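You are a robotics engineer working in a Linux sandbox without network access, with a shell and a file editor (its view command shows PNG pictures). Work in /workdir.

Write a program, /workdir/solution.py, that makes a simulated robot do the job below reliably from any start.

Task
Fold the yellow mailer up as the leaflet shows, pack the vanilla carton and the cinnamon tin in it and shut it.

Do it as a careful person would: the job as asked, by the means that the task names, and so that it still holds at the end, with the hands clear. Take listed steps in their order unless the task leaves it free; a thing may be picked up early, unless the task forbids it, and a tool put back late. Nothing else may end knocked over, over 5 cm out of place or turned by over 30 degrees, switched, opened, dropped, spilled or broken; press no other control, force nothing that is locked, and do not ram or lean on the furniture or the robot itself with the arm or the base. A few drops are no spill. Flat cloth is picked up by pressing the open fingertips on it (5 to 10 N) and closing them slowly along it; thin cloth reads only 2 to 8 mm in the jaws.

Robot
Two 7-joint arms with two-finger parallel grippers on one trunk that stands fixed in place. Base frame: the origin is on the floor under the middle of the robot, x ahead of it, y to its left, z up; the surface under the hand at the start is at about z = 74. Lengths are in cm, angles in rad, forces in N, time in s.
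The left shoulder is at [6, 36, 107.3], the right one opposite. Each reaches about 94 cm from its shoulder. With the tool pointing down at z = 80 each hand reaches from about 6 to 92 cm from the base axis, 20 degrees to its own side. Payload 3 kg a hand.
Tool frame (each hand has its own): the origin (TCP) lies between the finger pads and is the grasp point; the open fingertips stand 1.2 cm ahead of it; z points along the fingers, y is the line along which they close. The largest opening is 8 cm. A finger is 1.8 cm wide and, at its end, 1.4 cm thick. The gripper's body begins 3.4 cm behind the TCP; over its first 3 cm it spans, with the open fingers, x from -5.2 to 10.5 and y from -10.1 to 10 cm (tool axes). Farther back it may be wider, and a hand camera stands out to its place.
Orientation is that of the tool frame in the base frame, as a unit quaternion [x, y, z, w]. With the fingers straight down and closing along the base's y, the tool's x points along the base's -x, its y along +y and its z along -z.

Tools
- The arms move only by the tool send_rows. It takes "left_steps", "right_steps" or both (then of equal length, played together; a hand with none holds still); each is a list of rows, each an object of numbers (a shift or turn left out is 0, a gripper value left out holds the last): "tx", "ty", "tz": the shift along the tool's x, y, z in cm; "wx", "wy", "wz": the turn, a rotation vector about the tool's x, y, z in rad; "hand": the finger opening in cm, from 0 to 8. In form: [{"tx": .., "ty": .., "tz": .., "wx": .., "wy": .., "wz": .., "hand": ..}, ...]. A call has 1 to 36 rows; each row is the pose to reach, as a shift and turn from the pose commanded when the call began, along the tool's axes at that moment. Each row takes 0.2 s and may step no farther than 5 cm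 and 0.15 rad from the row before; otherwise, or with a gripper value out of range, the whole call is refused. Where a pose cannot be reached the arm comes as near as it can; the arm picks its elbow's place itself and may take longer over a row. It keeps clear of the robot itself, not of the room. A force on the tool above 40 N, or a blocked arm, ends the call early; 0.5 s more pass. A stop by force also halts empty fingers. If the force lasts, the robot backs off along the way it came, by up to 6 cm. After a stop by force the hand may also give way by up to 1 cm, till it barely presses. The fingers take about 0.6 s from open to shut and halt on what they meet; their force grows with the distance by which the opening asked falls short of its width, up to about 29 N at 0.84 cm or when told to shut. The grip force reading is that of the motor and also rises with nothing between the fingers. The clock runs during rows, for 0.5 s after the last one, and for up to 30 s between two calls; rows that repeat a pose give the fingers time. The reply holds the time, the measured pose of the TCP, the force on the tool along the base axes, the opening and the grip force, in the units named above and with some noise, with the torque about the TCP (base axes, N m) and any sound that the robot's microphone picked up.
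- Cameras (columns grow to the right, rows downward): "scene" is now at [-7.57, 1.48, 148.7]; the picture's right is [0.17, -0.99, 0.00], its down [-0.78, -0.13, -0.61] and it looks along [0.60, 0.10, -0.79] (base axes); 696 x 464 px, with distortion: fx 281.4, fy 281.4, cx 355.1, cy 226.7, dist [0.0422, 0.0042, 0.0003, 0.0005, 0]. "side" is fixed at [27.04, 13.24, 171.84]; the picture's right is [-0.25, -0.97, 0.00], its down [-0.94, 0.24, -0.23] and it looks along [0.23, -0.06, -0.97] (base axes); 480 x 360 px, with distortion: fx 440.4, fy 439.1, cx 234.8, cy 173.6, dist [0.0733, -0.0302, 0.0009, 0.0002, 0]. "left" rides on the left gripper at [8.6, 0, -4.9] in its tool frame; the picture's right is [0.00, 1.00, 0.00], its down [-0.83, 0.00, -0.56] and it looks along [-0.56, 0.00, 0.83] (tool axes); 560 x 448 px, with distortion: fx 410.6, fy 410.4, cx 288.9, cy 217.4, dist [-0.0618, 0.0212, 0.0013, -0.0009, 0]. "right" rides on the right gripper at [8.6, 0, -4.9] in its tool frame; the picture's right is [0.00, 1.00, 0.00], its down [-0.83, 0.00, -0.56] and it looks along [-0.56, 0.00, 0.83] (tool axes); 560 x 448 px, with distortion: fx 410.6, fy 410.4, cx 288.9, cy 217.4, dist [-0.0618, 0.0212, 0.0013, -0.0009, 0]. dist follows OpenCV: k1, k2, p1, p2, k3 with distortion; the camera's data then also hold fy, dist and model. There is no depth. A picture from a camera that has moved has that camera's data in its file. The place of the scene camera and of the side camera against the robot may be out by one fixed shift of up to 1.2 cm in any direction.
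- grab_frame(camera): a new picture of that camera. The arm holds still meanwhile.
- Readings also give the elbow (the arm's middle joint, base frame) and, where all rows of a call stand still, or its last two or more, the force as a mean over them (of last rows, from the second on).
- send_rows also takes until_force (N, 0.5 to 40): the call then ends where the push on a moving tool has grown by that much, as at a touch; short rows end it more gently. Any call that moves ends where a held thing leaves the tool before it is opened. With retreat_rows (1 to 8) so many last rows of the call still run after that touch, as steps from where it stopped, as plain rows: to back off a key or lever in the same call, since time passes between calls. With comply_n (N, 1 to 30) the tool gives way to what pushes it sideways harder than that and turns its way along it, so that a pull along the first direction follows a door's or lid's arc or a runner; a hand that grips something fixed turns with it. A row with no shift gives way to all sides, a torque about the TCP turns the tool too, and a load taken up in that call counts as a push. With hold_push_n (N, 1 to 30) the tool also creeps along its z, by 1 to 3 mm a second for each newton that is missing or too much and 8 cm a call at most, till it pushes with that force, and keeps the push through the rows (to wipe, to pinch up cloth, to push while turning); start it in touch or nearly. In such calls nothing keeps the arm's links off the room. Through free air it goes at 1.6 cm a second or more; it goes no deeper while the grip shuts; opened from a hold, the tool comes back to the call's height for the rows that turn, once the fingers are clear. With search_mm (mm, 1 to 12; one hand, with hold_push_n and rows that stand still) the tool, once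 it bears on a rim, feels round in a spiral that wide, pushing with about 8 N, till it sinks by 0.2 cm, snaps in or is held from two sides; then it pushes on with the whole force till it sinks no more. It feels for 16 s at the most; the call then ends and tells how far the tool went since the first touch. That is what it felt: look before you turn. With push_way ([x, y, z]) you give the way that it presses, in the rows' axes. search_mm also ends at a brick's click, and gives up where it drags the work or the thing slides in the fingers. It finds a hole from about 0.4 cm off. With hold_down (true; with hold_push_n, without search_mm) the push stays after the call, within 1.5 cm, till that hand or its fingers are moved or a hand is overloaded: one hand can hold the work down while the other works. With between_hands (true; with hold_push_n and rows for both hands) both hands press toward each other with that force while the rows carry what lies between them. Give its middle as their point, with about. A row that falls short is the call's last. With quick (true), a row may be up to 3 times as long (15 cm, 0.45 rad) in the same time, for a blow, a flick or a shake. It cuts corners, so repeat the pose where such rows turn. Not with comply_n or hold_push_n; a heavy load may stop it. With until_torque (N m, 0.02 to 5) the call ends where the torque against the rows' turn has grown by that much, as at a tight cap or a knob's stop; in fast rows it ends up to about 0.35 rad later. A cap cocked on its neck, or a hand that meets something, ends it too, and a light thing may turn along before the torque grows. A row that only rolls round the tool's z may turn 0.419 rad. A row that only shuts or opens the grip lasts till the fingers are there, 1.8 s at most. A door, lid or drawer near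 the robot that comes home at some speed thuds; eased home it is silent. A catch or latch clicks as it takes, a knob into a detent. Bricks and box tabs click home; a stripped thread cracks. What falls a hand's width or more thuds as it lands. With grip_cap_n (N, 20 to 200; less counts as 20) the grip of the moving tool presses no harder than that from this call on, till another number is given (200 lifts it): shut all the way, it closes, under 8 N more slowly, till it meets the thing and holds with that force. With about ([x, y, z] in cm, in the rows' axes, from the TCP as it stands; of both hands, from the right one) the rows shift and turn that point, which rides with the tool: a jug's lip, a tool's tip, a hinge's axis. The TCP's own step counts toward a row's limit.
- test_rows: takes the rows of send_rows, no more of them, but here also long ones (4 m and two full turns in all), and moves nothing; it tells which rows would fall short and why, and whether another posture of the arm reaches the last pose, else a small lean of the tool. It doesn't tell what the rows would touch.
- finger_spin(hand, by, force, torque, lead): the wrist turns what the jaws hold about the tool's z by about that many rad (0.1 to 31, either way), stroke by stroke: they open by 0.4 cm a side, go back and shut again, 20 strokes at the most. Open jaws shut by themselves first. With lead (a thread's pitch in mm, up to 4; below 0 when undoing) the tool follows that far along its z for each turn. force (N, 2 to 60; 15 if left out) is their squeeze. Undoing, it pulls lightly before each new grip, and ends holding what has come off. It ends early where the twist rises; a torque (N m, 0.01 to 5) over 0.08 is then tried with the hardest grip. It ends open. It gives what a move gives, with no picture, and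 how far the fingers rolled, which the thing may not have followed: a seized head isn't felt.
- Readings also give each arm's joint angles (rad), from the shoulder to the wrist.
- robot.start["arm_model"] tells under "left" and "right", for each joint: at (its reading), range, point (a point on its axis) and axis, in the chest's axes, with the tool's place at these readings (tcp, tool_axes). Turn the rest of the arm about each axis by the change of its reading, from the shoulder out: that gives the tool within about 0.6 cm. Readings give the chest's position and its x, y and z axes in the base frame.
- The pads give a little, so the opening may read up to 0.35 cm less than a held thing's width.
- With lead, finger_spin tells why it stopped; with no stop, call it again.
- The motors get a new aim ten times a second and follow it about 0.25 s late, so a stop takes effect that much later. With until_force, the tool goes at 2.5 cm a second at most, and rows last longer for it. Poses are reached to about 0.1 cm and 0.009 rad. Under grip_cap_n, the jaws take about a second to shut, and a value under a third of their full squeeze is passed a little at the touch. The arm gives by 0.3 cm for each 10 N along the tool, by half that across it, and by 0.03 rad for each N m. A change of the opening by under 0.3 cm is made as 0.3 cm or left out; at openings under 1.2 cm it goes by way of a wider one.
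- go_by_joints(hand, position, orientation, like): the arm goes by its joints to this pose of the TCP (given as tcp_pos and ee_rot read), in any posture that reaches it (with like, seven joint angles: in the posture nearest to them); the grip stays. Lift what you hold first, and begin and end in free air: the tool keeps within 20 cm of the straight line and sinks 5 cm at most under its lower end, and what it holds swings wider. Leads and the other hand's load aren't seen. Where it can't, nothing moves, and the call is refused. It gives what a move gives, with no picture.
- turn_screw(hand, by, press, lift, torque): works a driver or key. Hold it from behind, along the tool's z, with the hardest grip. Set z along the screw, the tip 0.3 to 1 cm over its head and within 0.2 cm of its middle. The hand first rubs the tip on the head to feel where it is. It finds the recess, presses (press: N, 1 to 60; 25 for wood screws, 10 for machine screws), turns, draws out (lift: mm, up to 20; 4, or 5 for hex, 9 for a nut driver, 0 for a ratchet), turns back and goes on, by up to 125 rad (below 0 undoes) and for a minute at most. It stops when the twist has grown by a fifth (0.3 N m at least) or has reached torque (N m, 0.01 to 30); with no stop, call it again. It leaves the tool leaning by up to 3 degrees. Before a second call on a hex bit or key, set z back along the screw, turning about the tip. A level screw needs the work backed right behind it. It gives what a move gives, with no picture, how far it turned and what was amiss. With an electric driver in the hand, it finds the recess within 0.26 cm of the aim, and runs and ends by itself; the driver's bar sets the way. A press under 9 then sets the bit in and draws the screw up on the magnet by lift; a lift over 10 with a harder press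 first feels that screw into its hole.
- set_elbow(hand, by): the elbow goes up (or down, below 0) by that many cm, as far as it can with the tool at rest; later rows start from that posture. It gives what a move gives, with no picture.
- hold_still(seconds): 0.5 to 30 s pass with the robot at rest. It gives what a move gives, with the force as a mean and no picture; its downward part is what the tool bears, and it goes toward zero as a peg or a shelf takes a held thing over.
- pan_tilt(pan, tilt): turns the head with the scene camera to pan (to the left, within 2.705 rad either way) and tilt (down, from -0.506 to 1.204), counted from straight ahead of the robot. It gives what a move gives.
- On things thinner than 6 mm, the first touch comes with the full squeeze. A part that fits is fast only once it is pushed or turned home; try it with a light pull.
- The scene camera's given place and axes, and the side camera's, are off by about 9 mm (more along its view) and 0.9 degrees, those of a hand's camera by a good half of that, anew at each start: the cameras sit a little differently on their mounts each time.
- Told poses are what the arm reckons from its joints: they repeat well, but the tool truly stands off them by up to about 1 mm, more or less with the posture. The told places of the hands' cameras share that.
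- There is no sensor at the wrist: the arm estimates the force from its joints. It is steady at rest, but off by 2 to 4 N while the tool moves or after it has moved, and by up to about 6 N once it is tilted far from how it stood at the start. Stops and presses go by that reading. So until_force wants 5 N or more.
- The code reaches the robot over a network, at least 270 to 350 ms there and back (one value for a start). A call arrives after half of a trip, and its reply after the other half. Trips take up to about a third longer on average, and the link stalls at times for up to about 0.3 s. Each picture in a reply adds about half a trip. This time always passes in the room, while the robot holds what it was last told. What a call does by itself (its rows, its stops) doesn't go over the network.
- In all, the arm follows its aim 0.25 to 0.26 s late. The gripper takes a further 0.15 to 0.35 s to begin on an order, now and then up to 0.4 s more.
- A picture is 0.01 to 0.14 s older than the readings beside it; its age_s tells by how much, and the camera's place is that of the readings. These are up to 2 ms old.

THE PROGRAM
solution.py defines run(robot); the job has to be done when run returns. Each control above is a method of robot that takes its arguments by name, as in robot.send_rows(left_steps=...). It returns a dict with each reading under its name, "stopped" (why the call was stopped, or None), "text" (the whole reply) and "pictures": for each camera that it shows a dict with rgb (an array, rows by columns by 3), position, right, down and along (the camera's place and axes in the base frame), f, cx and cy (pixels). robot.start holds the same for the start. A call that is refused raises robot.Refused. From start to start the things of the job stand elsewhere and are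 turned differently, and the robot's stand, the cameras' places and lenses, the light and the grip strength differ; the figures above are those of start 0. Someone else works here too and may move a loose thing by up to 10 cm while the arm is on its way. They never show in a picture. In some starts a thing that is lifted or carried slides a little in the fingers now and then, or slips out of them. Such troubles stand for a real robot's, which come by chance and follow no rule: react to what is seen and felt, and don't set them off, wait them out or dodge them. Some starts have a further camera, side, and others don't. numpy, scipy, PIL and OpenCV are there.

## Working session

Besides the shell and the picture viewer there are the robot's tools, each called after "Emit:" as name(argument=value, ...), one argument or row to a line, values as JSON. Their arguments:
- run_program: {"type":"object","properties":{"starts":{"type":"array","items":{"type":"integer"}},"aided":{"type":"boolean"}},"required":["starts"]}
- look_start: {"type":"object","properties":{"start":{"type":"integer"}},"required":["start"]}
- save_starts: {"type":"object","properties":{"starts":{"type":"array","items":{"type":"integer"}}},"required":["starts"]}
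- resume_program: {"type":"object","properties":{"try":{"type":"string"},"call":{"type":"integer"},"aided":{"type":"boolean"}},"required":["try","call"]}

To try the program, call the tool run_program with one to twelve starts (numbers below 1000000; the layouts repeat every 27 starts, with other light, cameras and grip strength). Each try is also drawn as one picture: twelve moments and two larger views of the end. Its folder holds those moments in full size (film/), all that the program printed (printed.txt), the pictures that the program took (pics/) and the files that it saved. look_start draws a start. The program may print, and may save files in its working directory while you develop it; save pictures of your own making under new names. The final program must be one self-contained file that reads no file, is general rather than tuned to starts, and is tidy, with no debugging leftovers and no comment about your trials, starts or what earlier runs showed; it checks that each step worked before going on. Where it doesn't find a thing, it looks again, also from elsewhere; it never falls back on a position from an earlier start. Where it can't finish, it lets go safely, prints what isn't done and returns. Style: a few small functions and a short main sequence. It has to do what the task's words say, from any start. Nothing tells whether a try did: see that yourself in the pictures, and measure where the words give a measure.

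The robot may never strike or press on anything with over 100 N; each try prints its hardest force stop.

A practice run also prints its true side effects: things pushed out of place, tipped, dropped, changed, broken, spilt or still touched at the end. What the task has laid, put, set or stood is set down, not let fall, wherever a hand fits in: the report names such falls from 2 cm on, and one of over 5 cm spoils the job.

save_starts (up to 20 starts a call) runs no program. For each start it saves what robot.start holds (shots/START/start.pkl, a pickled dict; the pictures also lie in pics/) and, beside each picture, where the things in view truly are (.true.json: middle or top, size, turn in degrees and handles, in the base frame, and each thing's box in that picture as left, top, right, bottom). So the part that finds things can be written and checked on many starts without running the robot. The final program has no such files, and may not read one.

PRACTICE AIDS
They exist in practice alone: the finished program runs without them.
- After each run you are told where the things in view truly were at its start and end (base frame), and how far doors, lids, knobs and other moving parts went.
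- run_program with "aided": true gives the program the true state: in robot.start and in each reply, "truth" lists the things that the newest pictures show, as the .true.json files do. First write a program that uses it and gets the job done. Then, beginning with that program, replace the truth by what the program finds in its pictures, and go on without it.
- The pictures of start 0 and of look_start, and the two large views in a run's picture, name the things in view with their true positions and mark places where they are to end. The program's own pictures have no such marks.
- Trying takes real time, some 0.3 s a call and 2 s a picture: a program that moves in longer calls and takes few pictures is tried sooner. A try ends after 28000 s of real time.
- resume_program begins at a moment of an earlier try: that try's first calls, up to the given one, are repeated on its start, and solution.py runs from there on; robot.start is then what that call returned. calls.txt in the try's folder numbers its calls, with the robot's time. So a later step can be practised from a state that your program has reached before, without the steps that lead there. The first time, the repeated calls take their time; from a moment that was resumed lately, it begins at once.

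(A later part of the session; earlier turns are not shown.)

```bash
cd /workdir && sed -n 1,520p solution.py
```

```text
"""Folds the yellow mailer, packs the vanilla carton and the cinnamon tin, and shuts it.

Lengths are in cm and angles in degrees. The mailer's frame has its origin on the table under the middle of the
mailer's floor, with x along the front wall and y toward the lid. "Blank" is the mailer while it lies flat.
A `side` (LEFT or RIGHT) names a hand as well as the sign of x in that frame.
"""
import re
from collections import namedtuple
from contextlib import suppress
from itertools import product, takewhile

import cv2
import numpy as np
from scipy.ndimage import minimum_filter1d
from scipy.optimize import differential_evolution, least_squares
from scipy.spatial.transform import Rotation as Rot

# ---------------------------------------------------------------- Geometry and arm moves

LEFT, RIGHT = -1, 1
NAME = {LEFT: "left", RIGHT: "right"}
TIP, FINGER = 1.2, 1.4  # the fingertips' lead over the TCP, and their thickness
REST_POSTURE = [-1.42, 0.7, 1.48, 2.15, -0.8, 1.08, 0.47]  # joint angles in rad, with the elbow out
EDGE_POSTURE = [-0.9, 1.05, 1.85, 2.4, -1.05, 1.28, 0.05]  # for work at the table's front edge


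def sin(degrees):
    return np.sin(np.radians(degrees))


def cos(degrees):
    return np.cos(np.radians(degrees))


def unit(v):
    return np.asarray(v, float) / np.linalg.norm(v)


def turn(axis, degrees):
    return Rot.from_rotvec(unit(axis) * np.radians(degrees)).as_matrix()


def sweep(a, b, step=5.0):
    """Evenly spaced values (or tuples of them) after a, up to and including b."""
    return np.linspace(a, b, int(np.ceil(np.abs(np.subtract(b, a)).max() / step)) + 1)[1:]


def wrap(degrees):
    return (degrees + 180) % 360 - 180


class GiveUp(Exception):
    """The job cannot go on."""


def require(condition, what):
    if not condition:
        raise GiveUp(what)


class Frame:
    """A place and a set of axes in the base frame."""

    def __init__(self, origin, axes):
        self.origin, self.axes = np.asarray(origin, float), axes

    @classmethod
    def flat(cls, x, y, z, yaw):
        return cls((x, y, z), turn((0, 0, 1), yaw))

    @property
    def yaw(self):
        return np.degrees(np.arctan2(self.axes[1, 0], self.axes[0, 0]))

    def out(self, points):
        return np.asarray(points, float) @ self.axes.T + self.origin

    def into(self, points):
        return (np.asarray(points, float) - self.origin) @ self.axes

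    def near(self, other, distance, degrees):
        return np.linalg.norm(self.origin - other.origin) < distance and abs(wrap(self.yaw - other.yaw)) < degrees

    def shifted(self, shift):
        return Frame(self.out(shift), self.axes)

    def turned(self, point, axis, degrees):
        spin = turn(axis, degrees)
        return Frame(self.out(point - spin @ point), self.axes @ spin)

    def pose(self, side, tip, along=(0, 0, -1), camera=(1, 0, 0), grip=None):
        """Tool pose from the fingertips' place, the fingers' way and the camera's side, mirrored for LEFT."""
        mirror = np.array([side, 1, 1])
        z = unit(mirror * along)
        x = unit(mirror * camera - z * (z @ (mirror * camera)))
        return self.out(mirror * tip - TIP * z), self.axes @ np.stack([x, np.cross(z, x), z], 1), grip


def rest_pose(side, camera=(0, -1, 0)):
    return Frame.flat(0, 0, 0, -90).pose(side, (40, 60, 96), camera=camera)


class Arms:
    """Moves the hands through lists of poses and keeps track of what they were last told."""

    def __init__(self, robot):
        self.robot, self.reply, self.clicks = robot, robot.start, 0
        self.level = {side: np.zeros(3) for side in NAME}  # each arm's own error, learnt by touch
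        self.aim = {side: self.pose(side) for side in NAME}

    def read(self, side, what):
        return np.array(self.reply[f"{NAME[side]}_{what}"], float)

    def pose(self, side):
        return self.read(side, "tcp_pos") - self.level[side], Rot.from_quat(self.read(side, "ee_rot")).as_matrix()

    def _dense(self, ways, step):
        """Short rows through the poses, with both hands keeping in step."""
        rows = {side: [(*self.aim[side], None)] for side in ways}
        for k in range(max(map(len, ways.values()))):
            legs, length = {}, 1
            for side, poses in ways.items():
                (p0, r0, _), (p, r, grip) = rows[side][-1], poses[min(k, len(poses) - 1)]
                spin = Rot.from_matrix(r0.T @ r).as_rotvec()
                legs[side] = p0, r0, p - p0, spin, grip
                length = max(length, np.linalg.norm(p - p0) / step, np.linalg.norm(spin) / 0.14)
            for side, (p0, r0, shift, spin, grip) in legs.items():
                rows[side] += [(p0 + shift * t, r0 @ Rot.from_rotvec(spin * t).as_matrix(), grip)
                               for t in sweep(0, 1, 1 / (length - 1e-6))]
        return {side: way[1:] for side, way in rows.items()}

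    def _row(self, side, p, r, grip):
        p0, r0 = self.aim[side]
        values = [*(r0.T @ (p - p0)), *Rot.from_matrix(r0.T @ r).as_rotvec()]
        row = dict(zip(("tx", "ty", "tz", "wx", "wy", "wz"), map(float, values)))
        return row if grip is None else dict(row, hand=float(grip))

    def _send(self, ways, options):
        steps = {NAME[side] + "_steps": [self._row(side, *row) for row in rows] for side, rows in ways.items()}
        self.reply = self.robot.send_rows(**steps, **options)
        self.clicks += self.reply["text"].count("click")
        if self.reply["stopped"] or "out of reach" in self.reply["text"]:
            self.aim = {side: self.pose(side) for side in NAME}
        else:
            self.aim.update({side: rows[-1][:2] for side, rows in ways.items()})
        return re.search(r"stopped in row (\d+)(.*)", self.reply["text"])

    def move(self, ways, step=3.0, patience=4, holder=None, **options):
        """Plays the poses of one or both hands, going on gently after a stop.

        Tells if they were ended early: by until_force, or because the holder has lost its pinch."""
        ways = self._dense(ways, step)
        for first in range(0, max(map(len, ways.values())), 36):
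            idle = {side: [(*self.aim[side], None)] for side in NAME if side not in ways}
            stop = self._send({side: rows[first:first + 36] for side, rows in ways.items()}, options)
            if stop and ("as was asked" in stop[2] or holder and not self.pinches(holder)):
                return True
            if stop:
                harmless = "left the tool" in stop[2]
                patience -= 1 if harmless or "robot's body" in stop[2] else 3
                require(patience >= 0, "a hand is blocked")
                rest = {side: rows[first + max(int(stop[1]) - 2, 0):] for side, rows in ways.items()}
                return self.move(rest | idle, 4.9 if harmless else 1.0, patience, holder, **options)
        return False

    def shift(self, side, by, step=3.0, **options):
        p, r = self.aim[side]
        return self.move({side: [(p + by, r, None)]}, step, **options)

    def grip(self, side, opening, **options):
        self.move({side: [(*self.aim[side], opening)] * 3}, **options)
        return float(self.read(side, "gripper_width"))

    def resting(self, side):
        return np.linalg.norm(self.aim[side][0] - rest_pose(side)[0]) < 1

    def pinches(self, side):
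        """Whether the jaws are shut on one layer of card."""
        return 0.15 < self.read(side, "gripper_width") < 0.42

    def touch(self, side, height):
        """Presses the fingertips lightly on a surface of known height below them, to learn the arm's error in z."""
        p, r = self.aim[side]
        self.move({side: [(np.r_[p[:2], height + TIP + 0.3], r, 0)]}, step=4)
        self.shift(side, (0, 0, -0.52), step=0.06)
        error = self.pose(side)[0][2] - TIP - height
        if -0.16 < error < 0.4:
            self.level[side] += (0, 0, error)
            self.aim[side] = self.aim[side][0] - (0, 0, error), r
        self.move({side: [(p, r, None)]}, step=4)

    def swing(self, side, pose, posture):
        """Goes through free air to a pose, with the arm as near to this posture as it can be."""
        for _ in range(5):
            try:
                self.reply = self.robot.go_by_joints(
                    hand=NAME[side], position=(pose[0] + self.level[side]).tolist(),
                    orientation=Rot.from_matrix(pose[1]).as_quat().tolist(), like=posture)
                self.aim[side] = pose[:2]
                return
            except self.robot.Refused:
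                self.shift(side, (0, 0, 3))
        raise GiveUp(f"the {NAME[side]} arm finds no way to its posture")

    def rest(self, *sides):
        self.move({side: [rest_pose(side)] for side in sides}, step=4.5)
        for side in sides:
            self.swing(side, rest_pose(side), REST_POSTURE)


# ---------------------------------------------------------------- Seeing

TABLE_Z, CLEAR_WIDTH = 74.0, 81.0  # the table's height, and the width of its clear part from its left end on
HALF_DEPTH, HALF_WIDTH, HEIGHT, LID_LENGTH = 5.4, 8.83, 5.9, 10.46  # the panels, from crease to crease
EAR_X, WING_X, MID = 8.49, 7.69, 0.14  # the creases of the ears and of the lid's wings; half the card's thickness
CARD, ITEM_HEIGHT = 0.3, 1.7
Item = namedtuple("Item", "name size red side")  # footprint, range of redness, and the hand that packs it
Lie = namedtuple("Lie", "box angle floor")  # of the half-folded mailer, with its front wall's and floor's slopes
CARTON = Item("vanilla carton", (3.0, 8.5), (0.04, 0.22), LEFT)
TIN = Item("cinnamon tin", (4.2, 6.2), (0.16, 1.0), RIGHT)
HALF_OUTLINE = np.array([
    (1.1, -11.27), (8.4, -11.25), (8.7, -11.05), (10.9, -10.93), (13.47, -9.5), (13.47, -5.58), (14.6, -5.53),
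    (15, -5.12), (21.15, -4.85), (21.15, 4.85), (15, 5.12), (14.6, 5.53), (13.47, 5.58), (13.47, 9.5), (10.9, 10.93),
    (8.7, 11.05), (8.2, 11.5), (9.7, 12.25), (11.1, 13.5), (12.72, 15.9), (12.72, 19.3), (7.85, 21), (7.7, 21.7),
    (7.27, 21.8), (7.27, 25.1), (6.7, 26.25), (5.4, 26.98)])
OUTLINE = np.vstack([HALF_OUTLINE, HALF_OUTLINE[::-1] * (-1, 1)])  # of the blank


class View:
    """A picture, with its camera's pose corrected by `error` (a shift and a turn in the camera's axes)."""

    def __init__(self, picture, error):
        self.picture, self.error = picture, error
        self.rgb = picture["rgb"].astype(np.float32)
        self.axes = np.stack([picture["right"], picture["down"], picture["along"]], 1)

    def project(self, points):
        c = self.picture
        seen = (np.asarray(points) - c["position"]) @ self.axes @ Rot.from_rotvec(self.error[3:]).as_matrix()
        seen = seen - self.error[:3]
        x, y = np.moveaxis(seen[..., :2] / np.maximum(seen[..., 2:], 1), -1, 0)
        k1, k2, p1, p2, k3 = c.get("dist", np.zeros(5))
        r = np.minimum(x * x + y * y, 3)
        bulge = 1 + r * (k1 + r * (k2 + r * k3))
        return np.stack([c["cx"] + c["f"] * (x * bulge + 2 * p1 * x * y + p2 * (r + 2 * x * x)),
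                         c["cy"] + c.get("fy", c["f"]) * (y * bulge + 2 * p2 * x * y + p1 * (r + 2 * y * y))], -1)

    def sample(self, points):
        """Colours at a 2-d array of points; NaN outside the picture."""
        return cv2.remap(self.rgb, self.project(points).astype(np.float32), None, cv2.INTER_LINEAR,
                         borderValue=(np.nan,) * 3)

    def plan(self, frame, xs, ys):
        """The picture as a map of this frame's xy plane, indexed [x, y]."""
        return self.sample(frame.out(np.stack(np.meshgrid(xs, ys, [0.0], indexing="ij"), -1)[:, :, 0]))


def yellowness(rgb):
    r, g, b = np.moveaxis(rgb, -1, 0)
    return (2 * g - 0.7 * r - 1.3 * b) / (r + g + b + 60)


def redness(rgb):
    r, g, b = np.moveaxis(rgb, -1, 0)
    return (r - g) / (r + g + b + 60)


def darkness(rgb):
    return -0.25 * np.log(rgb[..., 1] + 20)


def glow(rgb):
    return yellowness(rgb) - darkness(rgb)


def tint(rgb):
    """Higher on yellow card than on wood, in the light as well as in a shadow."""
    return 0.25 * np.log((rgb[..., 1] + 12) / (rgb[..., 2] + 12))


def shade(rgb):
    """High on yellow card that is turned from the light, and lower on wood, also in a shadow."""
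    return tint(rgb) + 0.5 * darkness(rgb)


def rectangle(width, length):
    return np.array([(1, -1), (1, 1), (-1, 1), (-1, -1)]) * (width / 2, length / 2)


def spun(outline, yaw):
    return outline @ turn((0, 0, 1), yaw)[:2, :2].T


def match(view, feature, outlines, middle, span, step):
    """Best fit of the outlines, keyed by yaw, within `span` of `middle`: its score (up to 1) and its frame."""
    size = int(max(np.abs(outline).max() for outline in outlines.values()) / step) + 5
    grid = step * np.arange(-size - span // step, size + span // step + 1)
    plan = feature(view.plan(Frame.flat(*middle, 0), grid, grid))
    slopes = np.nan_to_num(np.dstack(np.gradient(cv2.GaussianBlur(plan, None, 1.2))))
    slopes /= np.linalg.norm(slopes, axis=2, keepdims=True) + 0.01
    fits = []
    for yaw, outline in outlines.items():
        shape = np.zeros((2 * size + 1,) * 2, np.float32)
        cv2.fillPoly(shape, [np.int32((outline[:, ::-1] / step + size) * 16)], 1, shift=4)
        border = np.dstack(np.gradient(cv2.GaussianBlur(shape, None, 1.2)))
        score = cv2.matchTemplate(slopes, border, cv2.TM_CCORR) / np.linalg.norm(border, axis=2).sum()
        i, j = np.unravel_index(score.argmax(), score.shape)
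        fits.append((score[i, j], middle[0] + grid[i + size], middle[1] + grid[j + size], TABLE_Z, yaw))
    return max(fits)[0], Frame.flat(*max(fits)[1:])


def match_blank(view, near=None):
    """The blank's rough frame, sought on the whole table or else close to an earlier fit."""
    yaws = np.arange(0, 360, 3) if near is None else near.yaw + np.arange(-6, 7, 1.5)
    middle, span = ((55, 0), 40) if near is None else (near.origin[:2], 6)
    return match(view, yellowness, {yaw: spun(OUTLINE, yaw) for yaw in yaws}, (*middle, TABLE_Z + CARD), span, 0.5)[1]


def match_item(view, item, near):
    """Fits the item's silhouette in a close view: how well shape and colour fit, whether it bears print, its frame."""
    def contrast(rgb):
        rgb = cv2.GaussianBlur(rgb, None, 1)
        return darkness(rgb) - 3 * yellowness(rgb)
    camera = view.picture["position"]
    tops = {yaw: spun(rectangle(*item.size), yaw) for yaw in range(0, 180, 2)}
    for span in (12, 2):
        foot = (camera - near)[:2] * ITEM_HEIGHT / (camera[2] - TABLE_Z)
        outlines = {yaw: cv2.convexHull(np.float32([*top, *(top + foot)]))[:, 0] for yaw, top in tops.items()}
        score, frame = match(view, contrast, outlines, (*near[:2], TABLE_Z + ITEM_HEIGHT), span, 0.05 + span / 80)
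        near = frame.origin
    top = view.plan(frame.shifted((0, 0, ITEM_HEIGHT)), *(np.arange(-0.4 * s, 0.4 * s, 0.06) for s in item.size))
    red, dark = np.percentile(redness(np.nan_to_num(top)), 75), darkness(np.nan_to_num(top))
    lettering = np.median((cv2.GaussianBlur(dark, None, 1) - cv2.GaussianBlur(dark, None, 4)).std(0))
    return score * ((red > 0.26) == (item is TIN)), lettering > 0.012, frame


def search_item(view, item, low, high):
    """Dark patches of the item's size and colour that have a lighter ground on all sides, the best first."""
    step, found = 0.25, []
    middle, span = (low + high) / 2, np.linalg.norm(high - low) / 2 + 8
    grid = np.arange(-span, span, step)
    wide, long = (int(length / step) | 1 for length in item.size)
    for yaw in range(0, 180, 10):
        frame = Frame.flat(*middle, TABLE_Z + ITEM_HEIGHT / 2, yaw)
        plan = np.nan_to_num(view.plan(frame, grid, grid))
        dark = cv2.morphologyEx(darkness(plan), cv2.MORPH_CLOSE, np.ones((5, 5)))
        sides = [np.roll(cv2.blur(dark, box), way * (length // 2 + 7), axis)
                 for axis, box, length in ((0, (long, 4), wide), (1, (4, wide), long)) for way in (-1, 1)]
        score = cv2.blur(dark, (long, wide)) - 0.7 * np.max(sides, 0) - 0.3 * np.mean(sides, 0)
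        red = redness(cv2.blur(plan, (long - 4, wide - 4)))
        grain = cv2.blur(np.abs(darkness(plan) - dark), (long - 4, wide - 4))
        score += np.minimum(grain, score.clip(0))
        score *= (red > item.red[0]) & (red < item.red[1])
        for i, j in np.argwhere((score == cv2.dilate(score, np.ones((15, 15)))) & (score > 0.02)):
            x, y, _ = frame.out((grid[i], grid[j], 0))
            if low[0] < x < high[0] and low[1] < y < high[1]:
                found.append((score[i, j], x, y, TABLE_Z))
    places = []
    for _, *place in sorted(found, reverse=True):
        if all(np.linalg.norm(other - place) > 5 for other in places):
            places.append(np.array(place))
    return places


def border(feature, corners, z, closed=False):
    """A model edge: points along a line at height z, normals to its right, and the feature that falls that way."""
    corners = np.array([*corners, *corners[:closed]], float)
    points, normals = [], []
    for a, b in zip(corners, corners[1:]):
        for t in np.arange(0.5, np.linalg.norm(b - a) - 0.3, 0.7):
            points.append([*(a + t * unit(b - a)), z])
            normals.append([unit(b - a)[1], -unit(b - a)[0], 0])
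    return np.array(points), np.array(normals), feature


BLANK_RIM = border(yellowness, OUTLINE, CARD, closed=True)
BOX_EDGES = (border(shade, [(-8.5, -5.35), (8.5, -5.35)], 0), border(shade, [(8, -5.35), (-8, -5.35)], 6.04),
             border(yellowness, [(8.97, -5), (8.97, 5)], 6.1), border(yellowness, [(-8.97, 5), (-8.97, -5)], 6.1))
LID_HINGE = border(glow, [(7.5, 5.54), (-7.5, 5.54)], 6.1)


def find_edges(view, frame, model, reach):
    """Looks along the model's normals for the steepest fall of its feature.

    Returns the model points that have one, and for each a line in the picture (normal and offset)."""
    points, normals = frame.out(model[0]), model[1] @ frame.axes.T
    start = view.project(points)
    pixel = 0.1 / np.linalg.norm(view.project(points + 0.1 * normals) - start, axis=1).clip(0.05)
    count = int(reach / np.median(pixel) * 2) + 5
    offsets = np.arange(-count, count + 1) * pixel[:, None] / 2
    profile = model[2](view.sample(points[:, None] + offsets[..., None] * normals[:, None]))
    weights = np.array([1, 2, 3, 2, 0, -2, -3, -2, -1]) / 8
    fall = np.nan_to_num(sum(profile[:, k:k - 8 or None] * weight for k, weight in enumerate(weights)))
    best = fall[:, 1:-1].argmax(1) + 1
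    before, peak, after = (fall[np.arange(len(fall)), best + k] for k in (-1, 0, 1))
    offset = (best + 4 - count + (after - before) / (2 * (2 * peak - before - after) + 1e-9)) * pixel / 2
    found = points + offset.clip(-2 * reach, 2 * reach)[:, None] * normals
    good = (peak > 0.025) & (peak >= before) & (peak >= after)
    way = view.project(found + 0.1 * np.cross(frame.axes[:, 2], normals)) - view.project(found)
    across = way[:, ::-1] * (1, -1) / np.linalg.norm(way, axis=1, keepdims=True).clip(1e-9)
    return model[0][good], across[good], (across * view.project(found)).sum(1)[good]


def misfit(view, frame, edges):
    points, across, offset = edges
    return (view.project(frame.out(points)) * across).sum(1) - offset


def calibrate(views, errors, near):
    """Fits the cameras' mounting errors to several views of the flat blank, and tells the share of edges that fit."""
    frames = [match_blank(view, near) for view in views]
    spread = np.repeat([0.6, 0.012], 3)
    values = np.r_[frames[-1].origin[:2], frames[-1].yaw, np.zeros(6 * len(errors))]

    def residuals(v):
        for error, new in zip(errors, v[3:].reshape(-1, 6)):
            error[:] = new * spread
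        frame = Frame.flat(v[0], v[1], TABLE_Z, v[2])
        return np.concatenate([misfit(view, frame, e) for view, e in zip(views, edges)] + [v[3:] * 0.5])
    for reach, slack in ((1.2, 5.0), (0.7, 1.0), (0.4, 0.5)):
        edges = [find_edges(view, frame, BLANK_RIM, reach) for view, frame in zip(views, frames)]
        values = least_squares(residuals, values, loss="soft_l1" if slack > 1 else "cauchy", f_scale=slack).x
        frames = [Frame.flat(values[0], values[1], TABLE_Z, values[2])] * len(views)
    return np.mean(np.abs(residuals(values)) < 1)


def refine(view, frame, *models):
    """Slides and turns a frame on the table until the models' edges lie on the picture's; also gives their share."""
    for reach in (1.2, 0.6, 0.4):
        edges = [np.concatenate(part) for part in zip(*(find_edges(view, frame, model, reach) for model in models))]
        if len(edges[0]) < 8:
            return frame, 0.0
        fit = least_squares(lambda v: misfit(view, Frame.flat(*v[:2], TABLE_Z, v[2]), edges),
                            [*frame.origin[:2], frame.yaw], loss="soft_l1" if reach > 1 else "cauchy")
        frame = Frame.flat(*fit.x[:2], TABLE_Z, fit.x[2])
    return frame, np.sum(np.abs(fit.fun) < 1) / sum(len(model[0]) for model in models)


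def match_box(view, near):
    """The folded box, sought within 12 cm and 45 degrees of where it was left; also gives the share of edges seen."""
    places = near.origin + [(x, y, 0) for x, y in product(np.arange(-12, 12.1, 0.5), repeat=2)]
    fits = []
    for yaw in near.yaw + np.arange(-45, 46, 5):
        axes, score = turn((0, 0, 1), yaw), 0
        for points, normals, feature in BOX_EDGES:
            inside, outside = (feature(view.sample(places[:, None] + (points + way * normals)[::2] @ axes.T))
                               for way in (-0.5, 0.5))
            score += np.nan_to_num(inside - outside).clip(-0.06, 0.06).mean(1)
        fits.append((score.max(), *places[score.argmax()], yaw))
    return refine(view, Frame.flat(*max(fits)[1:]), *BOX_EDGES)


FLAP = np.vstack([(HALF_WIDTH, 5.5), (HALF_WIDTH, -5.5), HALF_OUTLINE[6:12]])
PANELS = (np.vstack([FLAP[:2], FLAP[2:] * (-1, 1)]), FLAP,  # the floor with its left flap, and the right flap
          np.vstack([(EAR_X, -HALF_DEPTH), (EAR_X, -11.25), HALF_OUTLINE[1:6] * (-1, 1)]),  # front wall and left ear
          np.vstack([(EAR_X, HALF_DEPTH), HALF_OUTLINE[15:], HALF_OUTLINE[:11:-1] * (-1, 1)]))  # back wall and lid


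def match_lie(views, near):
    """Fits the silhouette of the mailer with bent long walls, lying on its floor or its lid; also gives its area."""
    grid, hinge = np.arange(-30, 30.0), np.array([0, HALF_DEPTH, MID])
    gains = [(tint(view.rgb) - np.nanmedian(tint(view.plan(near, grid, grid))) - 0.06).clip(-0.05, 0.05) * 20
             * (np.linalg.norm(view.picture["position"] - near.origin) / view.picture["f"]) ** 2 for view in views]

    def lie(x, y, yaw, front, back, flap, on_lid):
        floor = back * round(on_lid)
        return Lie(near.shifted((x, y, 0)).turned(hinge, (0, 0, 1), yaw), floor + front, floor), back, flap

    def cost(values):
        (box, angle, floor), back, flap = lie(*values)
        base, area = box.turned(hinge, (-1, 0, 0), floor), 0
        frames = (base, base.turned(np.array([HALF_WIDTH, 0, MID]), (0, -1, 0), flap),
                  base.turned(hinge * (1, -1, 1), (-1, 0, 0), angle - floor), base.turned(hinge, (1, 0, 0), back))
        for view, gain in zip(views, gains):
            mask = np.zeros(gain.shape, np.uint8)
            for frame, panel in zip(frames, PANELS):
                corners = view.project(frame.out(np.insert(panel, 2, MID, 1)))
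                cv2.fillPoly(mask, [np.int32(corners * 16)], 1, shift=4)
            area += cv2.mean(gain, mask)[0] * cv2.countNonZero(mask) / len(views)
        return -area
    bounds = (-14, 14), (-18, 18), (-35, 35), (-5, 60), (0, 85), (0, 25), (0, 1)
    fit = differential_evolution(cost, bounds, seed=0, tol=0.001, polish=False)
    return lie(*fit.x)[0], -fit.fun


def looks_shut(view, near):
    """Only a shut lid lies bright from the front wall's top to its hinge."""
    box = refine(view, near, *BOX_EDGES, LID_HINGE)[0]
    shares = [np.sum(np.abs(misfit(view, box, find_edges(view, box, model, 0.5))) < 1.5) / len(model[0])
              for model in (BOX_EDGES[1], LID_HINGE)]
    light = view.plan(box.shifted((0, 0, 6.1)), np.arange(-6, 6.1, 0.25), np.arange(-4, 4.1, 0.25))[..., 1]
    return box.near(near, 1.5, 5) and min(shares) > 0.4 and np.percentile(light, 10) > 0.3 * np.median(light)


def seen_inside(view, box, item):
    """Whether something that is not yellow covers part of the item's half of the box's floor."""
    xs = np.arange(-6.5, 6.6, 0.25)
    floor = yellowness(view.plan(box.shifted((0, 0, 2)), item.side * xs, np.arange(-1.2, 1.3, 0.25)))
    return np.mean(floor[xs >= 0] < 0.55 * np.percentile(floor, 90)) > 0.15


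class Table:
    """The clear part of the table: its front edge, its two sides, and how far back it reaches at each y."""

    def __init__(self, view):
        xs, self.ys = np.arange(18, 105, 0.25), np.arange(-70, 75, 0.25)
        plan = np.nan_to_num(view.plan(Frame.flat(0, 0, TABLE_Z, 0), xs, self.ys))
        ahead = np.abs(self.ys + 5) < 25
        light = np.median(np.log(plan[xs < 60][:, ahead].sum(2) + 60), 1)
        self.front = xs[np.argmax(light[4:] - light[:-4]) + 2]
        warmth = (plan[..., 0] - plan[..., 2]) / (plan.sum(2) + 60)
        warmth /= np.median(warmth[(xs > self.front + 20) & (xs < self.front + 38)][:, ahead])
        across = np.percentile(warmth[(xs > self.front + 2) & (xs < self.front + 35)], 85, 0)
        self.left = self.ys[np.argmax((across < 0.3) & (self.ys > 0))]
        self.right = self.left - CLEAR_WIDTH
        pale = (warmth < 0.6) & (xs > self.front + 35)[:, None] & (self.ys > self.right) & (self.ys < self.left - 2)
        taken = np.uint8(np.ones_like(pale) * (xs > self.front + 52)[:, None])
        for patch in cv2.findContours(np.uint8(pale), cv2.RETR_EXTERNAL, cv2.CHAIN_APPROX_SIMPLE)[0]:
            if cv2.contourArea(cv2.convexHull(patch)) > 1500:
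                cv2.fillPoly(taken, [cv2.convexHull(patch)], 1)
```

```bash
cd /workdir && sed -n 520,960p solution.py
```

```text
                cv2.fillPoly(taken, [cv2.convexHull(patch)], 1)
        self.backs = minimum_filter1d(xs[np.argmax(taken, 0)] - 1, 17)

    def back(self, y):
        return np.interp(np.minimum(y, self.left - 5), self.ys, self.backs)


class Eyes:
    """Takes pictures, and keeps each camera's mounting error and where the items were last seen."""

    def __init__(self, robot):
        self.robot, self.seen = robot, {}
        self.errors = {camera: np.zeros(6) for camera in ("scene", "left", "right")}

    def look(self, camera="scene"):
        camera = NAME.get(camera, camera)
        return View(self.robot.grab_frame(camera=camera)["pictures"][camera], self.errors[camera])


# ---------------------------------------------------------------- Folding

HOLD_X, HOLD_R = 6.0, 3.3  # the usual pinch on the front wall: along it, and from its crease
SLANT = 60  # the least angle of the front wall at which open jaws fit round it
ON_LID = 100, 57  # the slopes of front wall and floor when the rolled mailer rests on its lid


def wall_pose(box, side, angle=90.0, floor=0.0, r=HOLD_R, grip=None, x=HOLD_X, lean=0):
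    """Pinch of the front wall, standing at `angle` to the table while the floor is raised about its back crease."""
    out = np.array([0, -cos(angle), sin(angle)])
    crease = np.array([x, HALF_DEPTH - 2 * HALF_DEPTH * cos(floor), MID + 2 * HALF_DEPTH * sin(floor)])
    return box.pose(side, crease + r * out, -cos(lean) * out - (sin(lean), 0, 0), (1, 0, 0), grip)


def flank_pose(box, side, tip, pitch, opening):
    """The fingers point at the box from its side, pitched down by this much, and close along its y."""
    return box.pose(side, tip, (-cos(pitch), 0, -sin(pitch)), (0, 0, 1), opening)


def side_pose(box, side, y=-8.0, z=14.0, grip=6):
    """Beside the box and clear of all its flaps."""
    return flank_pose(box, side, (24, y, z), 25, grip)


def pin_pose(box, y, z):
    return box.pose(RIGHT, (10.2, y, z), camera=(0, 1, 0), grip=8)


def pin(arms, box, y, depth):
    """The right hand's open fingertips hold the blank down, the harder the deeper they are sent."""
    arms.move({RIGHT: [pin_pose(box, y, 9), pin_pose(box, y, 0.7)]})
    arms.move({RIGHT: [pin_pose(box, y, CARD - depth)]}, step=0.12)


def take_front_wall(arms, eyes, box):
    """The lower finger lifts the front wall, which overhangs the table, until the jaws can shut on it."""
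    along, across = np.array([0, cos(SLANT), -sin(SLANT)]), np.array([0, sin(SLANT), cos(SLANT)])

    def lifting(angle, depth, gap, opening):
        rim = np.array([HOLD_X, -HALF_DEPTH - HEIGHT * cos(angle), MID + HEIGHT * sin(angle)])
        return box.pose(LEFT, rim + depth * along + (opening / 2 - gap) * across, along, (1, 0, 0), opening)
    p, r, _ = ready = lifting(0, -2.5, 0.7, 8)
    way_in = [wall_pose(box.shifted((8, 0, 16)), LEFT), (p + box.axes @ (8, 0, 0), r, 8), ready]
    arms.swing(LEFT, way_in[0], EDGE_POSTURE)
    arms.move({LEFT: way_in[1:]})
    arms.move({RIGHT: [rest_pose(RIGHT, (1, 0, 0)), pin_pose(box, -2, 16)]})
    pin(arms, box, -2, 0.75)
    if still_there(eyes, box):
        arms.move({LEFT: [lifting(0, 0, 0.7, 8), lifting(0, 2.8, 0.5, 8)]}, step=1.5)
        arms.move({LEFT: [lifting(a, 2.3, np.interp(a, (0, 40), (-0.1, 0.1)), 8 - a / 10)
                          for a in sweep(0, SLANT, 4)]})
        arms.move({LEFT: [lifting(SLANT, HEIGHT - HOLD_R, 0.1, 2), wall_pose(box, LEFT, SLANT, grip=0)]})
        arms.grip(LEFT, 0)
    if arms.pinches(LEFT):
        arms.move({RIGHT: [pin_pose(box, -2, 9)]})
        return True
    arms.grip(LEFT, 8)
    arms.move({LEFT: [lifting(SLANT, -3, 4, 8)]}, step=1.5)
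    arms.move({RIGHT: [pin_pose(box, -2, 16), rest_pose(RIGHT, (1, 0, 0))]})
    arms.move({LEFT: way_in[:1]})
    arms.rest(LEFT, RIGHT)
    return False


def guide(arms, side, poses, **options):
    """Moves the pinched mailer; tells whether it got there and is still in the jaws."""
    return not arms.move({side: poses}, holder=side, **options) and arms.pinches(side)


def land(arms, side, poses):
    """Brings the pinched mailer down on the table; one that has slid in the jaws comes to bear hard on it."""
    landed = guide(arms, side, poses, until_force=20)
    return landed and arms.read(side, "contact_force")[2] < 15


def roll_back_wall(arms, lie, box):
    """Pins the lid and rolls the floor over it, which folds the back crease; tells whether the pinch held.

    This straightens the front crease, which is therefore bent again on the way back."""
    _, angle, floor = lie
    way_out = [pin_pose(box, 24, 6), box.pose(RIGHT, (33, 22, 20), camera=(1, 1, 0)), rest_pose(RIGHT, (1, -1, 0))]
    if lie.box is not box:
        arms.move({LEFT: [wall_pose(frame.shifted((0, 0, 0.3)), LEFT, angle, floor) for frame in (lie.box, box)]}, 1.5)
        arms.move({RIGHT: way_out[:0:-1]})
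    pin(arms, box, 24, 0.4)
    stops = (angle, floor), (90 + floor / 6, floor), (110, 110), (125, 143), (140, 57), ON_LID
    held = all(guide(arms, LEFT, [wall_pose(box, LEFT, *slopes) for slopes in sweep(start, end)])
               for start, end in zip(stops, stops[1:]))
    arms.move({RIGHT: way_out})
    arms.rest(RIGHT)
    return held


def set_down(arms, side, hold, lie, place):
    """Stands the pinched mailer on its floor at `place`, front wall upright; tells whether the pinch held."""
    def pose(box, lift, angle=90, floor=0):
        return wall_pose(box.shifted((0, 0, lift)), side, angle, floor, **hold)
    box, angle, floor = lie
    if floor:
        rolling = [pose(place, 0.3, *slopes) for slopes in sweep((55, 25), (80, 0))]
        way, last = [pose(box, 1.5, angle, floor), pose(place, 1.5, 60, 25), *rolling[:2]], rolling[2:]
    else:
        way, last = [pose(box, 0.3, angle), pose(box, 0.3, max(angle, 80)), pose(place, 0.3, max(angle, 80))], []
    return guide(arms, side, way) and land(arms, side, [*last, pose(place, 0.3), pose(place, 0.15), pose(place, 0)])


def fold_ear(arms, box, side, back):
    """Sweeps an ear round its crease with a finger from the side, until it lies almost flat on its wall."""
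    way, opening, behind, end = (-1, 0, -5.6, -0.6) if back else (1, 6, -3.0, 1.1)

    def finger(u, v, z=4.0):
        middle = v + 1.4 if back else v - opening / 2
        return flank_pose(box, side, (EAR_X + u, way * (middle - HALF_DEPTH), z), 19, opening)
    arms.move({side: [finger(9, behind, 9), finger(7, behind), finger(3.2, behind)]})
    arms.move({side: [finger(3.0, -2), finger(1.5, 1.3 if back else 2)]}, step=1)
    arms.move({side: [finger(-3.0, 1.3 if back else 2), finger(-3.2, end)]}, step=1)
    arms.move({side: [finger(-3.0, 1.5), finger(2, 1.5), finger(7, 1.5)]}, step=1)


def fold_ears(arms, box, side, *ears):
    arms.move({side: [side_pose(box, side)]})
    for ear in ears:
        fold_ear(arms, box, side, back=ear == "back")
    arms.move({side: [side_pose(box, side, 0)]})
    arms.rest(side)


def hand_over(arms, box, side, hold):
    """The hand of this side takes the front wall, and the other lets go."""
    over = dict(hold, r=9)
    arms.move({side: [wall_pose(box.shifted((10 * side, -3, 8)), side, grip=3, **over),
                      wall_pose(box, side, **over), wall_pose(box, side, **hold)]}, step=2)
    arms.grip(side, 0)
    require(arms.pinches(side), "the front wall could not be handed over")
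    arms.grip(-side, 3)
    p, r = arms.aim[-side]
    arms.move({-side: [(p + (0, 0, 6), r, None), (p + box.axes @ (-10 * side, -3, 14), r, None)]})
    arms.rest(-side)


def tip_outer_wall(arms, box, side, hold):
    """Rolls the box onto this side's outer wall and back, which leaves that wall raised; tells if the pinch held."""
    def way(start, end):
        crease = np.array([side * HALF_WIDTH, 0, MID])
        return [wall_pose(box.turned(crease, (0, side, 0), a), -side, **hold) for a in sweep(start, end, 2.5)]
    return guide(arms, -side, way(0, 55)) and guide(arms, -side, way(55, 10)) and land(arms, -side, way(10, 0))


def raise_outer_wall(arms, box, side):
    """Closed fingers go under the tipped side wall and push it up, which leaves it standing at a slant."""
    def finger(r, angle, pitch=35):
        return flank_pose(box, side, (HALF_WIDTH + r * cos(angle), -1, 0.5 + r * sin(angle)), pitch, 0)
    way = [finger(np.interp(a, (5, 40, 65, 85), (11, 9.5, 8, 5)), a, np.interp(a, (65, 85), (35, 20)))
           for a in sweep(0, 85)]
    arms.move({side: [side_pose(box, side, -1, grip=0), finger(16, 12), finger(14.5, 4)]}, step=2)
    arms.move({side: way})
    arms.move({side: [finger(9, 35, 20), finger(16, 25), side_pose(box, side, -1, 16, 0)]})


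def roll_inner_wall(arms, box, side):
    """One finger keeps the outer wall upright while the other rolls the inner wall over and down.

    The jaws shut as they rise, so that the wall's two tabs slide along the floor; the palm then presses them home."""
    clicks = arms.clicks

    def clamp(x, z, tilt, opening):
        middle = (x - opening / 2 * cos(tilt), -0.6, z + opening / 2 * sin(tilt))
        return box.pose(side, middle, (-sin(tilt), 0, -cos(tilt)), (0, -1, 0), opening)

    def jaws(z, opening):
        return *clamp(9.2, z, 0, 1.5)[:2], opening
    arms.move({side: [clamp(28, 14, 50, 0), clamp(24, 6, 50, 0), clamp(19, 5.5, 50, 0)]})
    arms.move({side: [clamp(14.5, 5.0, 52, 6), clamp(9.2, 5.0, 52, 6)]}, step=1)
    arms.move({side: [clamp(9.1, 4.8, t, np.interp(t, (20, 52), (4.5, 6))) for t in sweep(52, 20)]})
    arms.move({side: [clamp(9.1, 2.6, 0, 4.3)]}, step=1)
    arms.move({side: [clamp(9.35, 2.9, -10, 4.3)] + [clamp(9.35, 2.7, -10, w) for w in sweep(4.3, 1.9, 0.3)]})
    for squeeze in (0.8, 0.7, 0.6, 0.7, 0.5, 0.3):
        arms.move({side: [jaws(2.4, 1.9)] * 3}, step=0.5)
        arms.move({side: [jaws(3.3, squeeze)] * 2}, step=0.1)
        if arms.read(side, "gripper_width") < 1.04:
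            arms.move({side: [jaws(1.0, None)] * 2}, step=0.15)
        if arms.clicks >= clicks + 2:
            break
    arms.grip(side, 3)
    arms.move({side: [clamp(10.25, 1.8, -4, 3), clamp(10.25, 1.0, -4, 3)]}, step=0.3)
    arms.move({side: [clamp(10.25, 2.5, -4, 3), clamp(10, 9, 0, 3), clamp(20, 16, 0, 3)]})
    arms.rest(side)
    require(arms.clicks >= clicks + 2, f"the tabs of the {NAME[side]} wall did not click into their slots")


def trap_back_wall(arms, box, side, hold):
    """This side's hand pushes the back wall upright, and the holder's body comes down on the far back ear."""
    def finger(x, y, z=4.7):
        return flank_pose(box, side, (x, y + 4 + FINGER, z), 19, 8)

    def holder(angle):
        return wall_pose(box.shifted((0, 0, np.interp(angle, (90, 93.3), (0, -0.4)))), -side, **dict(hold, angle=angle))
    arms.move({side: [side_pose(box, side, 8, grip=8), finger(18, 10, 9), finger(12, 10), finger(7.3, 10)]})
    arms.move({side: [finger(7.3, HALF_DEPTH + MID + 0.2)]}, step=0.7)
    arms.move({-side: [holder(a) for a in sweep(hold["angle"], 93.3, 1)]})
    arms.move({side: [finger(7.3, 8), finger(14, 8), finger(20, 8, 10), side_pose(box, side, 0, 16)]})


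def crease_wing(arms, box, side):
    """A finger sweeps the lid's wing round, and the jaws press it flat on the lid."""
    def finger(u, v, opening=7.0):
        return flank_pose(box, side, (WING_X + u, HALF_DEPTH - v + opening / 2, 11.5), 10, opening)
    arms.move({side: [side_pose(box, side, 8, 16), finger(8, -3.2), finger(3.6, -3.2)]})
    arms.move({side: [finger(3.4, -2), finger(1.5, 2), finger(-3.0, 2.2), finger(-3.2, 2.0, 2.3)]}, step=1)
    arms.move({side: [finger(-3.2, w - 0.2, w) for w in sweep(2.3, 0.6, 0.3)] + [finger(-3.2, 0.1, 0)] * 4})
    folded = 0.5 < arms.read(side, "gripper_width") < 1.1
    arms.move({side: [finger(-3.2, 2.2, 3.2)] * 3 + [finger(2, 2.2, 3.2), finger(8, 2.2, 3.2)]}, step=1)
    arms.rest(side)
    require(folded, f"the lid's {NAME[side]} wing was not folded")


def take_hold(arms, box, side, hold):
    """The open jaws come down astride the front wall, clear of the lid and of what is packed, and pinch it."""
    near, over = box.shifted((0, -2.8, 0)), dict(hold, r=7)
    way_in = (18 * side, 0, 10), (8 * side, -5.6, 6), (0, -5.6, 1)
    arms.move({side: [wall_pose(box.shifted(shift), side, grip=8, **over) for shift in way_in] +
                     [wall_pose(near, side, **over), wall_pose(near, side, **hold)]}, step=2)
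    arms.move({side: [wall_pose(box, side, **hold)]}, step=1)
    arms.grip(side, 1.3)
    arms.grip(side, 0)
    require(arms.pinches(side), "the front wall could not be gripped")


def let_go(arms, box, side):
    """Opens the pinch and draws the hand out toward the robot."""
    arms.grip(side, 2)
    arms.grip(side, 8)
    p, r = arms.aim[side]
    arms.move({side: [(p + box.axes @ (0, -2.8, 0) - back * r[:, 2], r, 8) for back in (0, 4)]}, step=0.7)
    p, r = arms.aim[side]
    way_out = (0, -2.8, 1), (8 * side, -2.8, 6), (18 * side, 3, 10)
    arms.move({side: [(p + box.axes @ shift, r, None) for shift in way_out]})
    arms.rest(side)


def lid_point(lid, tuck=0.0, along=0.0, out=MID):
    """A point beyond the tuck's crease, with the lid leaning forward and the tuck folded by these angles."""
    legs = (LID_LENGTH, lid), (along, lid + tuck), (out, lid + tuck - 90)
    return (0, HALF_DEPTH, MID + HEIGHT) + sum(length * np.array([0, -sin(a), cos(a)]) for length, a in legs)


def astride(box, side, front, tilt, opening, x=0.0):
    """Jaws across the lid, given by the inner edge of the front fingertip."""
    middle = np.array(front) + (x, opening / 2 * cos(tilt), opening / 2 * sin(tilt))
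    return box.pose(side, middle, (0, sin(tilt), -cos(tilt)), (1, 0, 0), opening)


def on_tuck(box, side, lid, tuck, r, tilt, opening, x=0.0):
    """The front fingertip lies against the outside of the tuck flap, r from its crease."""
    middle = lid_point(lid, tuck, r, MID + FINGER / 2 * abs(cos(lid + tuck - tilt)))
    return astride(box, side, middle + FINGER / 2 * np.array([0, cos(tilt), sin(tilt)]), tilt, opening, x)


def crease_tuck(arms, box, side):
    """A finger sweeps the tuck flap forward while the lid leans on the other hand."""
    def finger(lid, tuck, r=None):
        return on_tuck(box, side, lid, tuck, r or np.interp(tuck, (0, 70), (2.8, 3.6)), -25, 6, 3)
    over = astride(box, side, (0, 8, 28), -10, 4, 16)
    arms.move({side: [over, finger(-8, 0, 9), finger(-8, 0)]})
    arms.move({side: [finger(a, 0) for a in sweep(-8, 10, 3)] + [finger(10, t) for t in sweep(0, 100, 7)]})
    arms.move({side: [finger(t / 10, t) for t in sweep(100, 40, 12)] + [finger(0, 0, 9), over]})
    arms.rest(side)


def press_pose(box, side, lift):
    """Both fingertips on top of a side wall, clear of the lid's way."""
    return flank_pose(box, side, (8.1, -1, 7.12 + lift), 10, 6)


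def hold_down(arms, box, side):
    arms.move({side: [side_pose(box, side, 0), press_pose(box.shifted((3 * side, 0, 0)), side, 1.5),
                      press_pose(box, side, 0.4)]})
    arms.move({side: [press_pose(box, side, -0.7)]}, step=0.1)


def lid_push(box, side, lid, opening=7.5):
    """The back fingertip lies on the middle of the lid, with the front one clear of the box."""
    back = lid_point(lid, 0, -5.0)
    return astride(box, side, back - opening * np.array([0, cos(16), sin(16)]), 16, opening)


def insert_tuck(arms, box, side):
    """One finger keeps the tuck folded while the other brings the lid down, until the tuck is behind the front wall."""
    folded = 114

    def finger(tuck, r=3.7):
        return on_tuck(box, side, np.interp(tuck, (40, folded), (0, 15)), tuck, r, -20, 4.2)

    def clamp(lid):
        front, back = lid_point(lid, folded, 3.5), lid_point(lid, 0, -np.interp(lid, (15, 55), (3.7, 5.0)))
        _, y, z = back - front
        return astride(box, side, front, np.degrees(np.arctan2(z, y)), np.hypot(y, z))
    arms.move({side: [astride(box, side, (0, 6, 28), -10, 4.5, 16), finger(10, 9), finger(20)]})
    arms.move({side: [finger(t) for t in sweep(20, folded, 6)]})
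    arms.move({side: [clamp(a) for a in sweep(15, 40, 3)]})
    arms.move({side: [clamp(a) for a in sweep(40, 56, 3)]})
    arms.move({side: [clamp(a) for a in sweep(56, 67, 2)]})
    arms.move({side: [lid_push(box, side, 67, w) for w in sweep(5.2, 7.5, 0.3)]})


def shut_lid(arms, box, side):
    """Starts the tuck behind the front wall while the other hand holds the box down, then pushes the lid home."""
    hold_down(arms, box, -side)
    insert_tuck(arms, box, side)
    arms.move({-side: [press_pose(box, -side, 1), side_pose(box, -side, 0)]}, step=1.5)
    arms.move({side: [lid_push(box, side, a) for a in sweep(67, 95, 2)]})
    arms.shift(side, (0, 0, 8))


# ---------------------------------------------------------------- Finding things and making room

SHOULDER = np.array([6, 36])  # the left one
GRIP_HEIGHT = 0.75  # of the fingertips over an item's foot
HUB = np.array([0, 4.2, 0])  # the blank takes least room when it is turned about this point
HAND_CORNERS = np.array([(x, y * s, z) for s in (-1, 1) for x, y, z in (  # of the gripper's body, in the tool frame
    (2.8, 10.2, -6), (-2.8, 10.2, -6), (10.9, 1.8, -7), (9.3, 1.8, -4.7), (-5.2, 1.8, -4.8), (0, 5.4, 1.2))])
CORNERS = {"front": (13.47, -5.55), "rear": (13.47, 5.55), "wing": (7.27, 21.72)}  # hollows in the blank's outline


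def clearance(table, pose):
    """How far a hand stays from the things behind and to the right of the table's clear part."""
    x, y, z = (HAND_CORNERS @ pose[1].T + pose[0]).T
    return min((y - table.right).min(), (table.back(y) + (z - TABLE_Z) / 4 - x).min())


def outward(side, pose):
    """How far the hand's camera is turned from facing the robot toward the hand's own side."""
    return np.degrees(np.arctan2(-side * pose[1][1, 0], -pose[1][0, 0]))


def cramped(side, pose):
    """Whether the hand is so near its own shoulder that the elbow is folded almost to its stop."""
    return np.linalg.norm(pose[0][:2] - SHOULDER * (1, -side)) < 32.4


def lane(table):
    """The y at which the blank has room on both sides."""
    return np.clip(0, table.left - 48, table.left - 27)


def look_pose(side, target, azimuth, distance):
    """The hand's camera looks at the target from the robot's side, or from `azimuth` farther outward."""
    way = np.array([sin(azimuth), -cos(azimuth), 0])
    tip = way * (0.56 * distance - 8.6) + (0, 0, 0.83 * distance - 6.1)
    return Frame.flat(*target[:2], TABLE_Z, -90).pose(side, tip, camera=way, grip=8)


def look_from(arms, eyes, side, *where):
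    arms.move({side: [look_pose(side, *where)]}, step=4.5)
    return eyes.look(side)


def survey(arms, eyes):
    """Looks at the blank from several places to learn how the cameras sit, and measures the table."""
    for _ in range(3):
        views = [eyes.look()]
        rough = match_blank(views[0])
        middle = np.minimum(rough.out(HUB), (60, 20, TABLE_Z))
        for side in NAME:
            for across, azimuth, distance in ((6, 0, 45), (-6, 0, 32), (-2, 120, 40)):
                views.append(look_from(arms, eyes, side, middle + (0, across * side, 0), azimuth, distance))
            arms.move({side: [Frame.flat(*rough.origin, -90).pose(side, (0, 0, 12), grip=0)]}, step=4.5)
            arms.touch(side, TABLE_Z + CARD)
            arms.rest(side)
        quality = calibrate(views, list(eyes.errors.values()), rough)
        if quality > 0.5:
            return Table(views[0])
    raise GiveUp("the mailer was not found")


def views_of(arms, eyes, place):
    """The head's view, and for as long as more are wanted, views of this place from the hands that are free."""
    yield eyes.look()
    for side in filter(arms.resting, NAME):
        view = look_from(arms, eyes, side, place, 0, 48)
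        arms.rest(side)
        yield view
    yield eyes.look()


def find_blank(arms, eyes, table):
    for view in views_of(arms, eyes, (table.front + 16, lane(table))):
        blank, share = refine(view, match_blank(view), BLANK_RIM)
        if share > 0.4:
            return blank
    raise GiveUp("the flat mailer was lost from sight")


def find_lie(arms, eyes, near):
    for azimuth in (70, 20):
        views = [eyes.look()]
        for side in NAME:
            views.append(look_from(arms, eyes, side, near.origin, azimuth, 50))
            arms.rest(side)
        lie, area = match_lie(views, near)
        if area > 150:
            return lie
    raise GiveUp("the half-folded mailer was lost from sight")


def find_box(arms, eyes, near):
    for view in views_of(arms, eyes, near.origin):
        box, share = match_box(view, near)
        if share > 0.55:
            return box
    raise GiveUp("the folded mailer was lost from sight")


def still_there(eyes, blank):
    """Whether what the hands leave visible of the blank still lies in this place."""
    frame, share = refine(eyes.look(), blank, BLANK_RIM)
    return share > 0.15 and frame.near(blank, 0.6, 2)


def item_guesses(view, table, item):
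    """Likely places of the item on the clear part of the table, within reach of the hand that takes it."""
    across = (-14, table.left - 2) if item.side == LEFT else (table.right + 1, 14)
```

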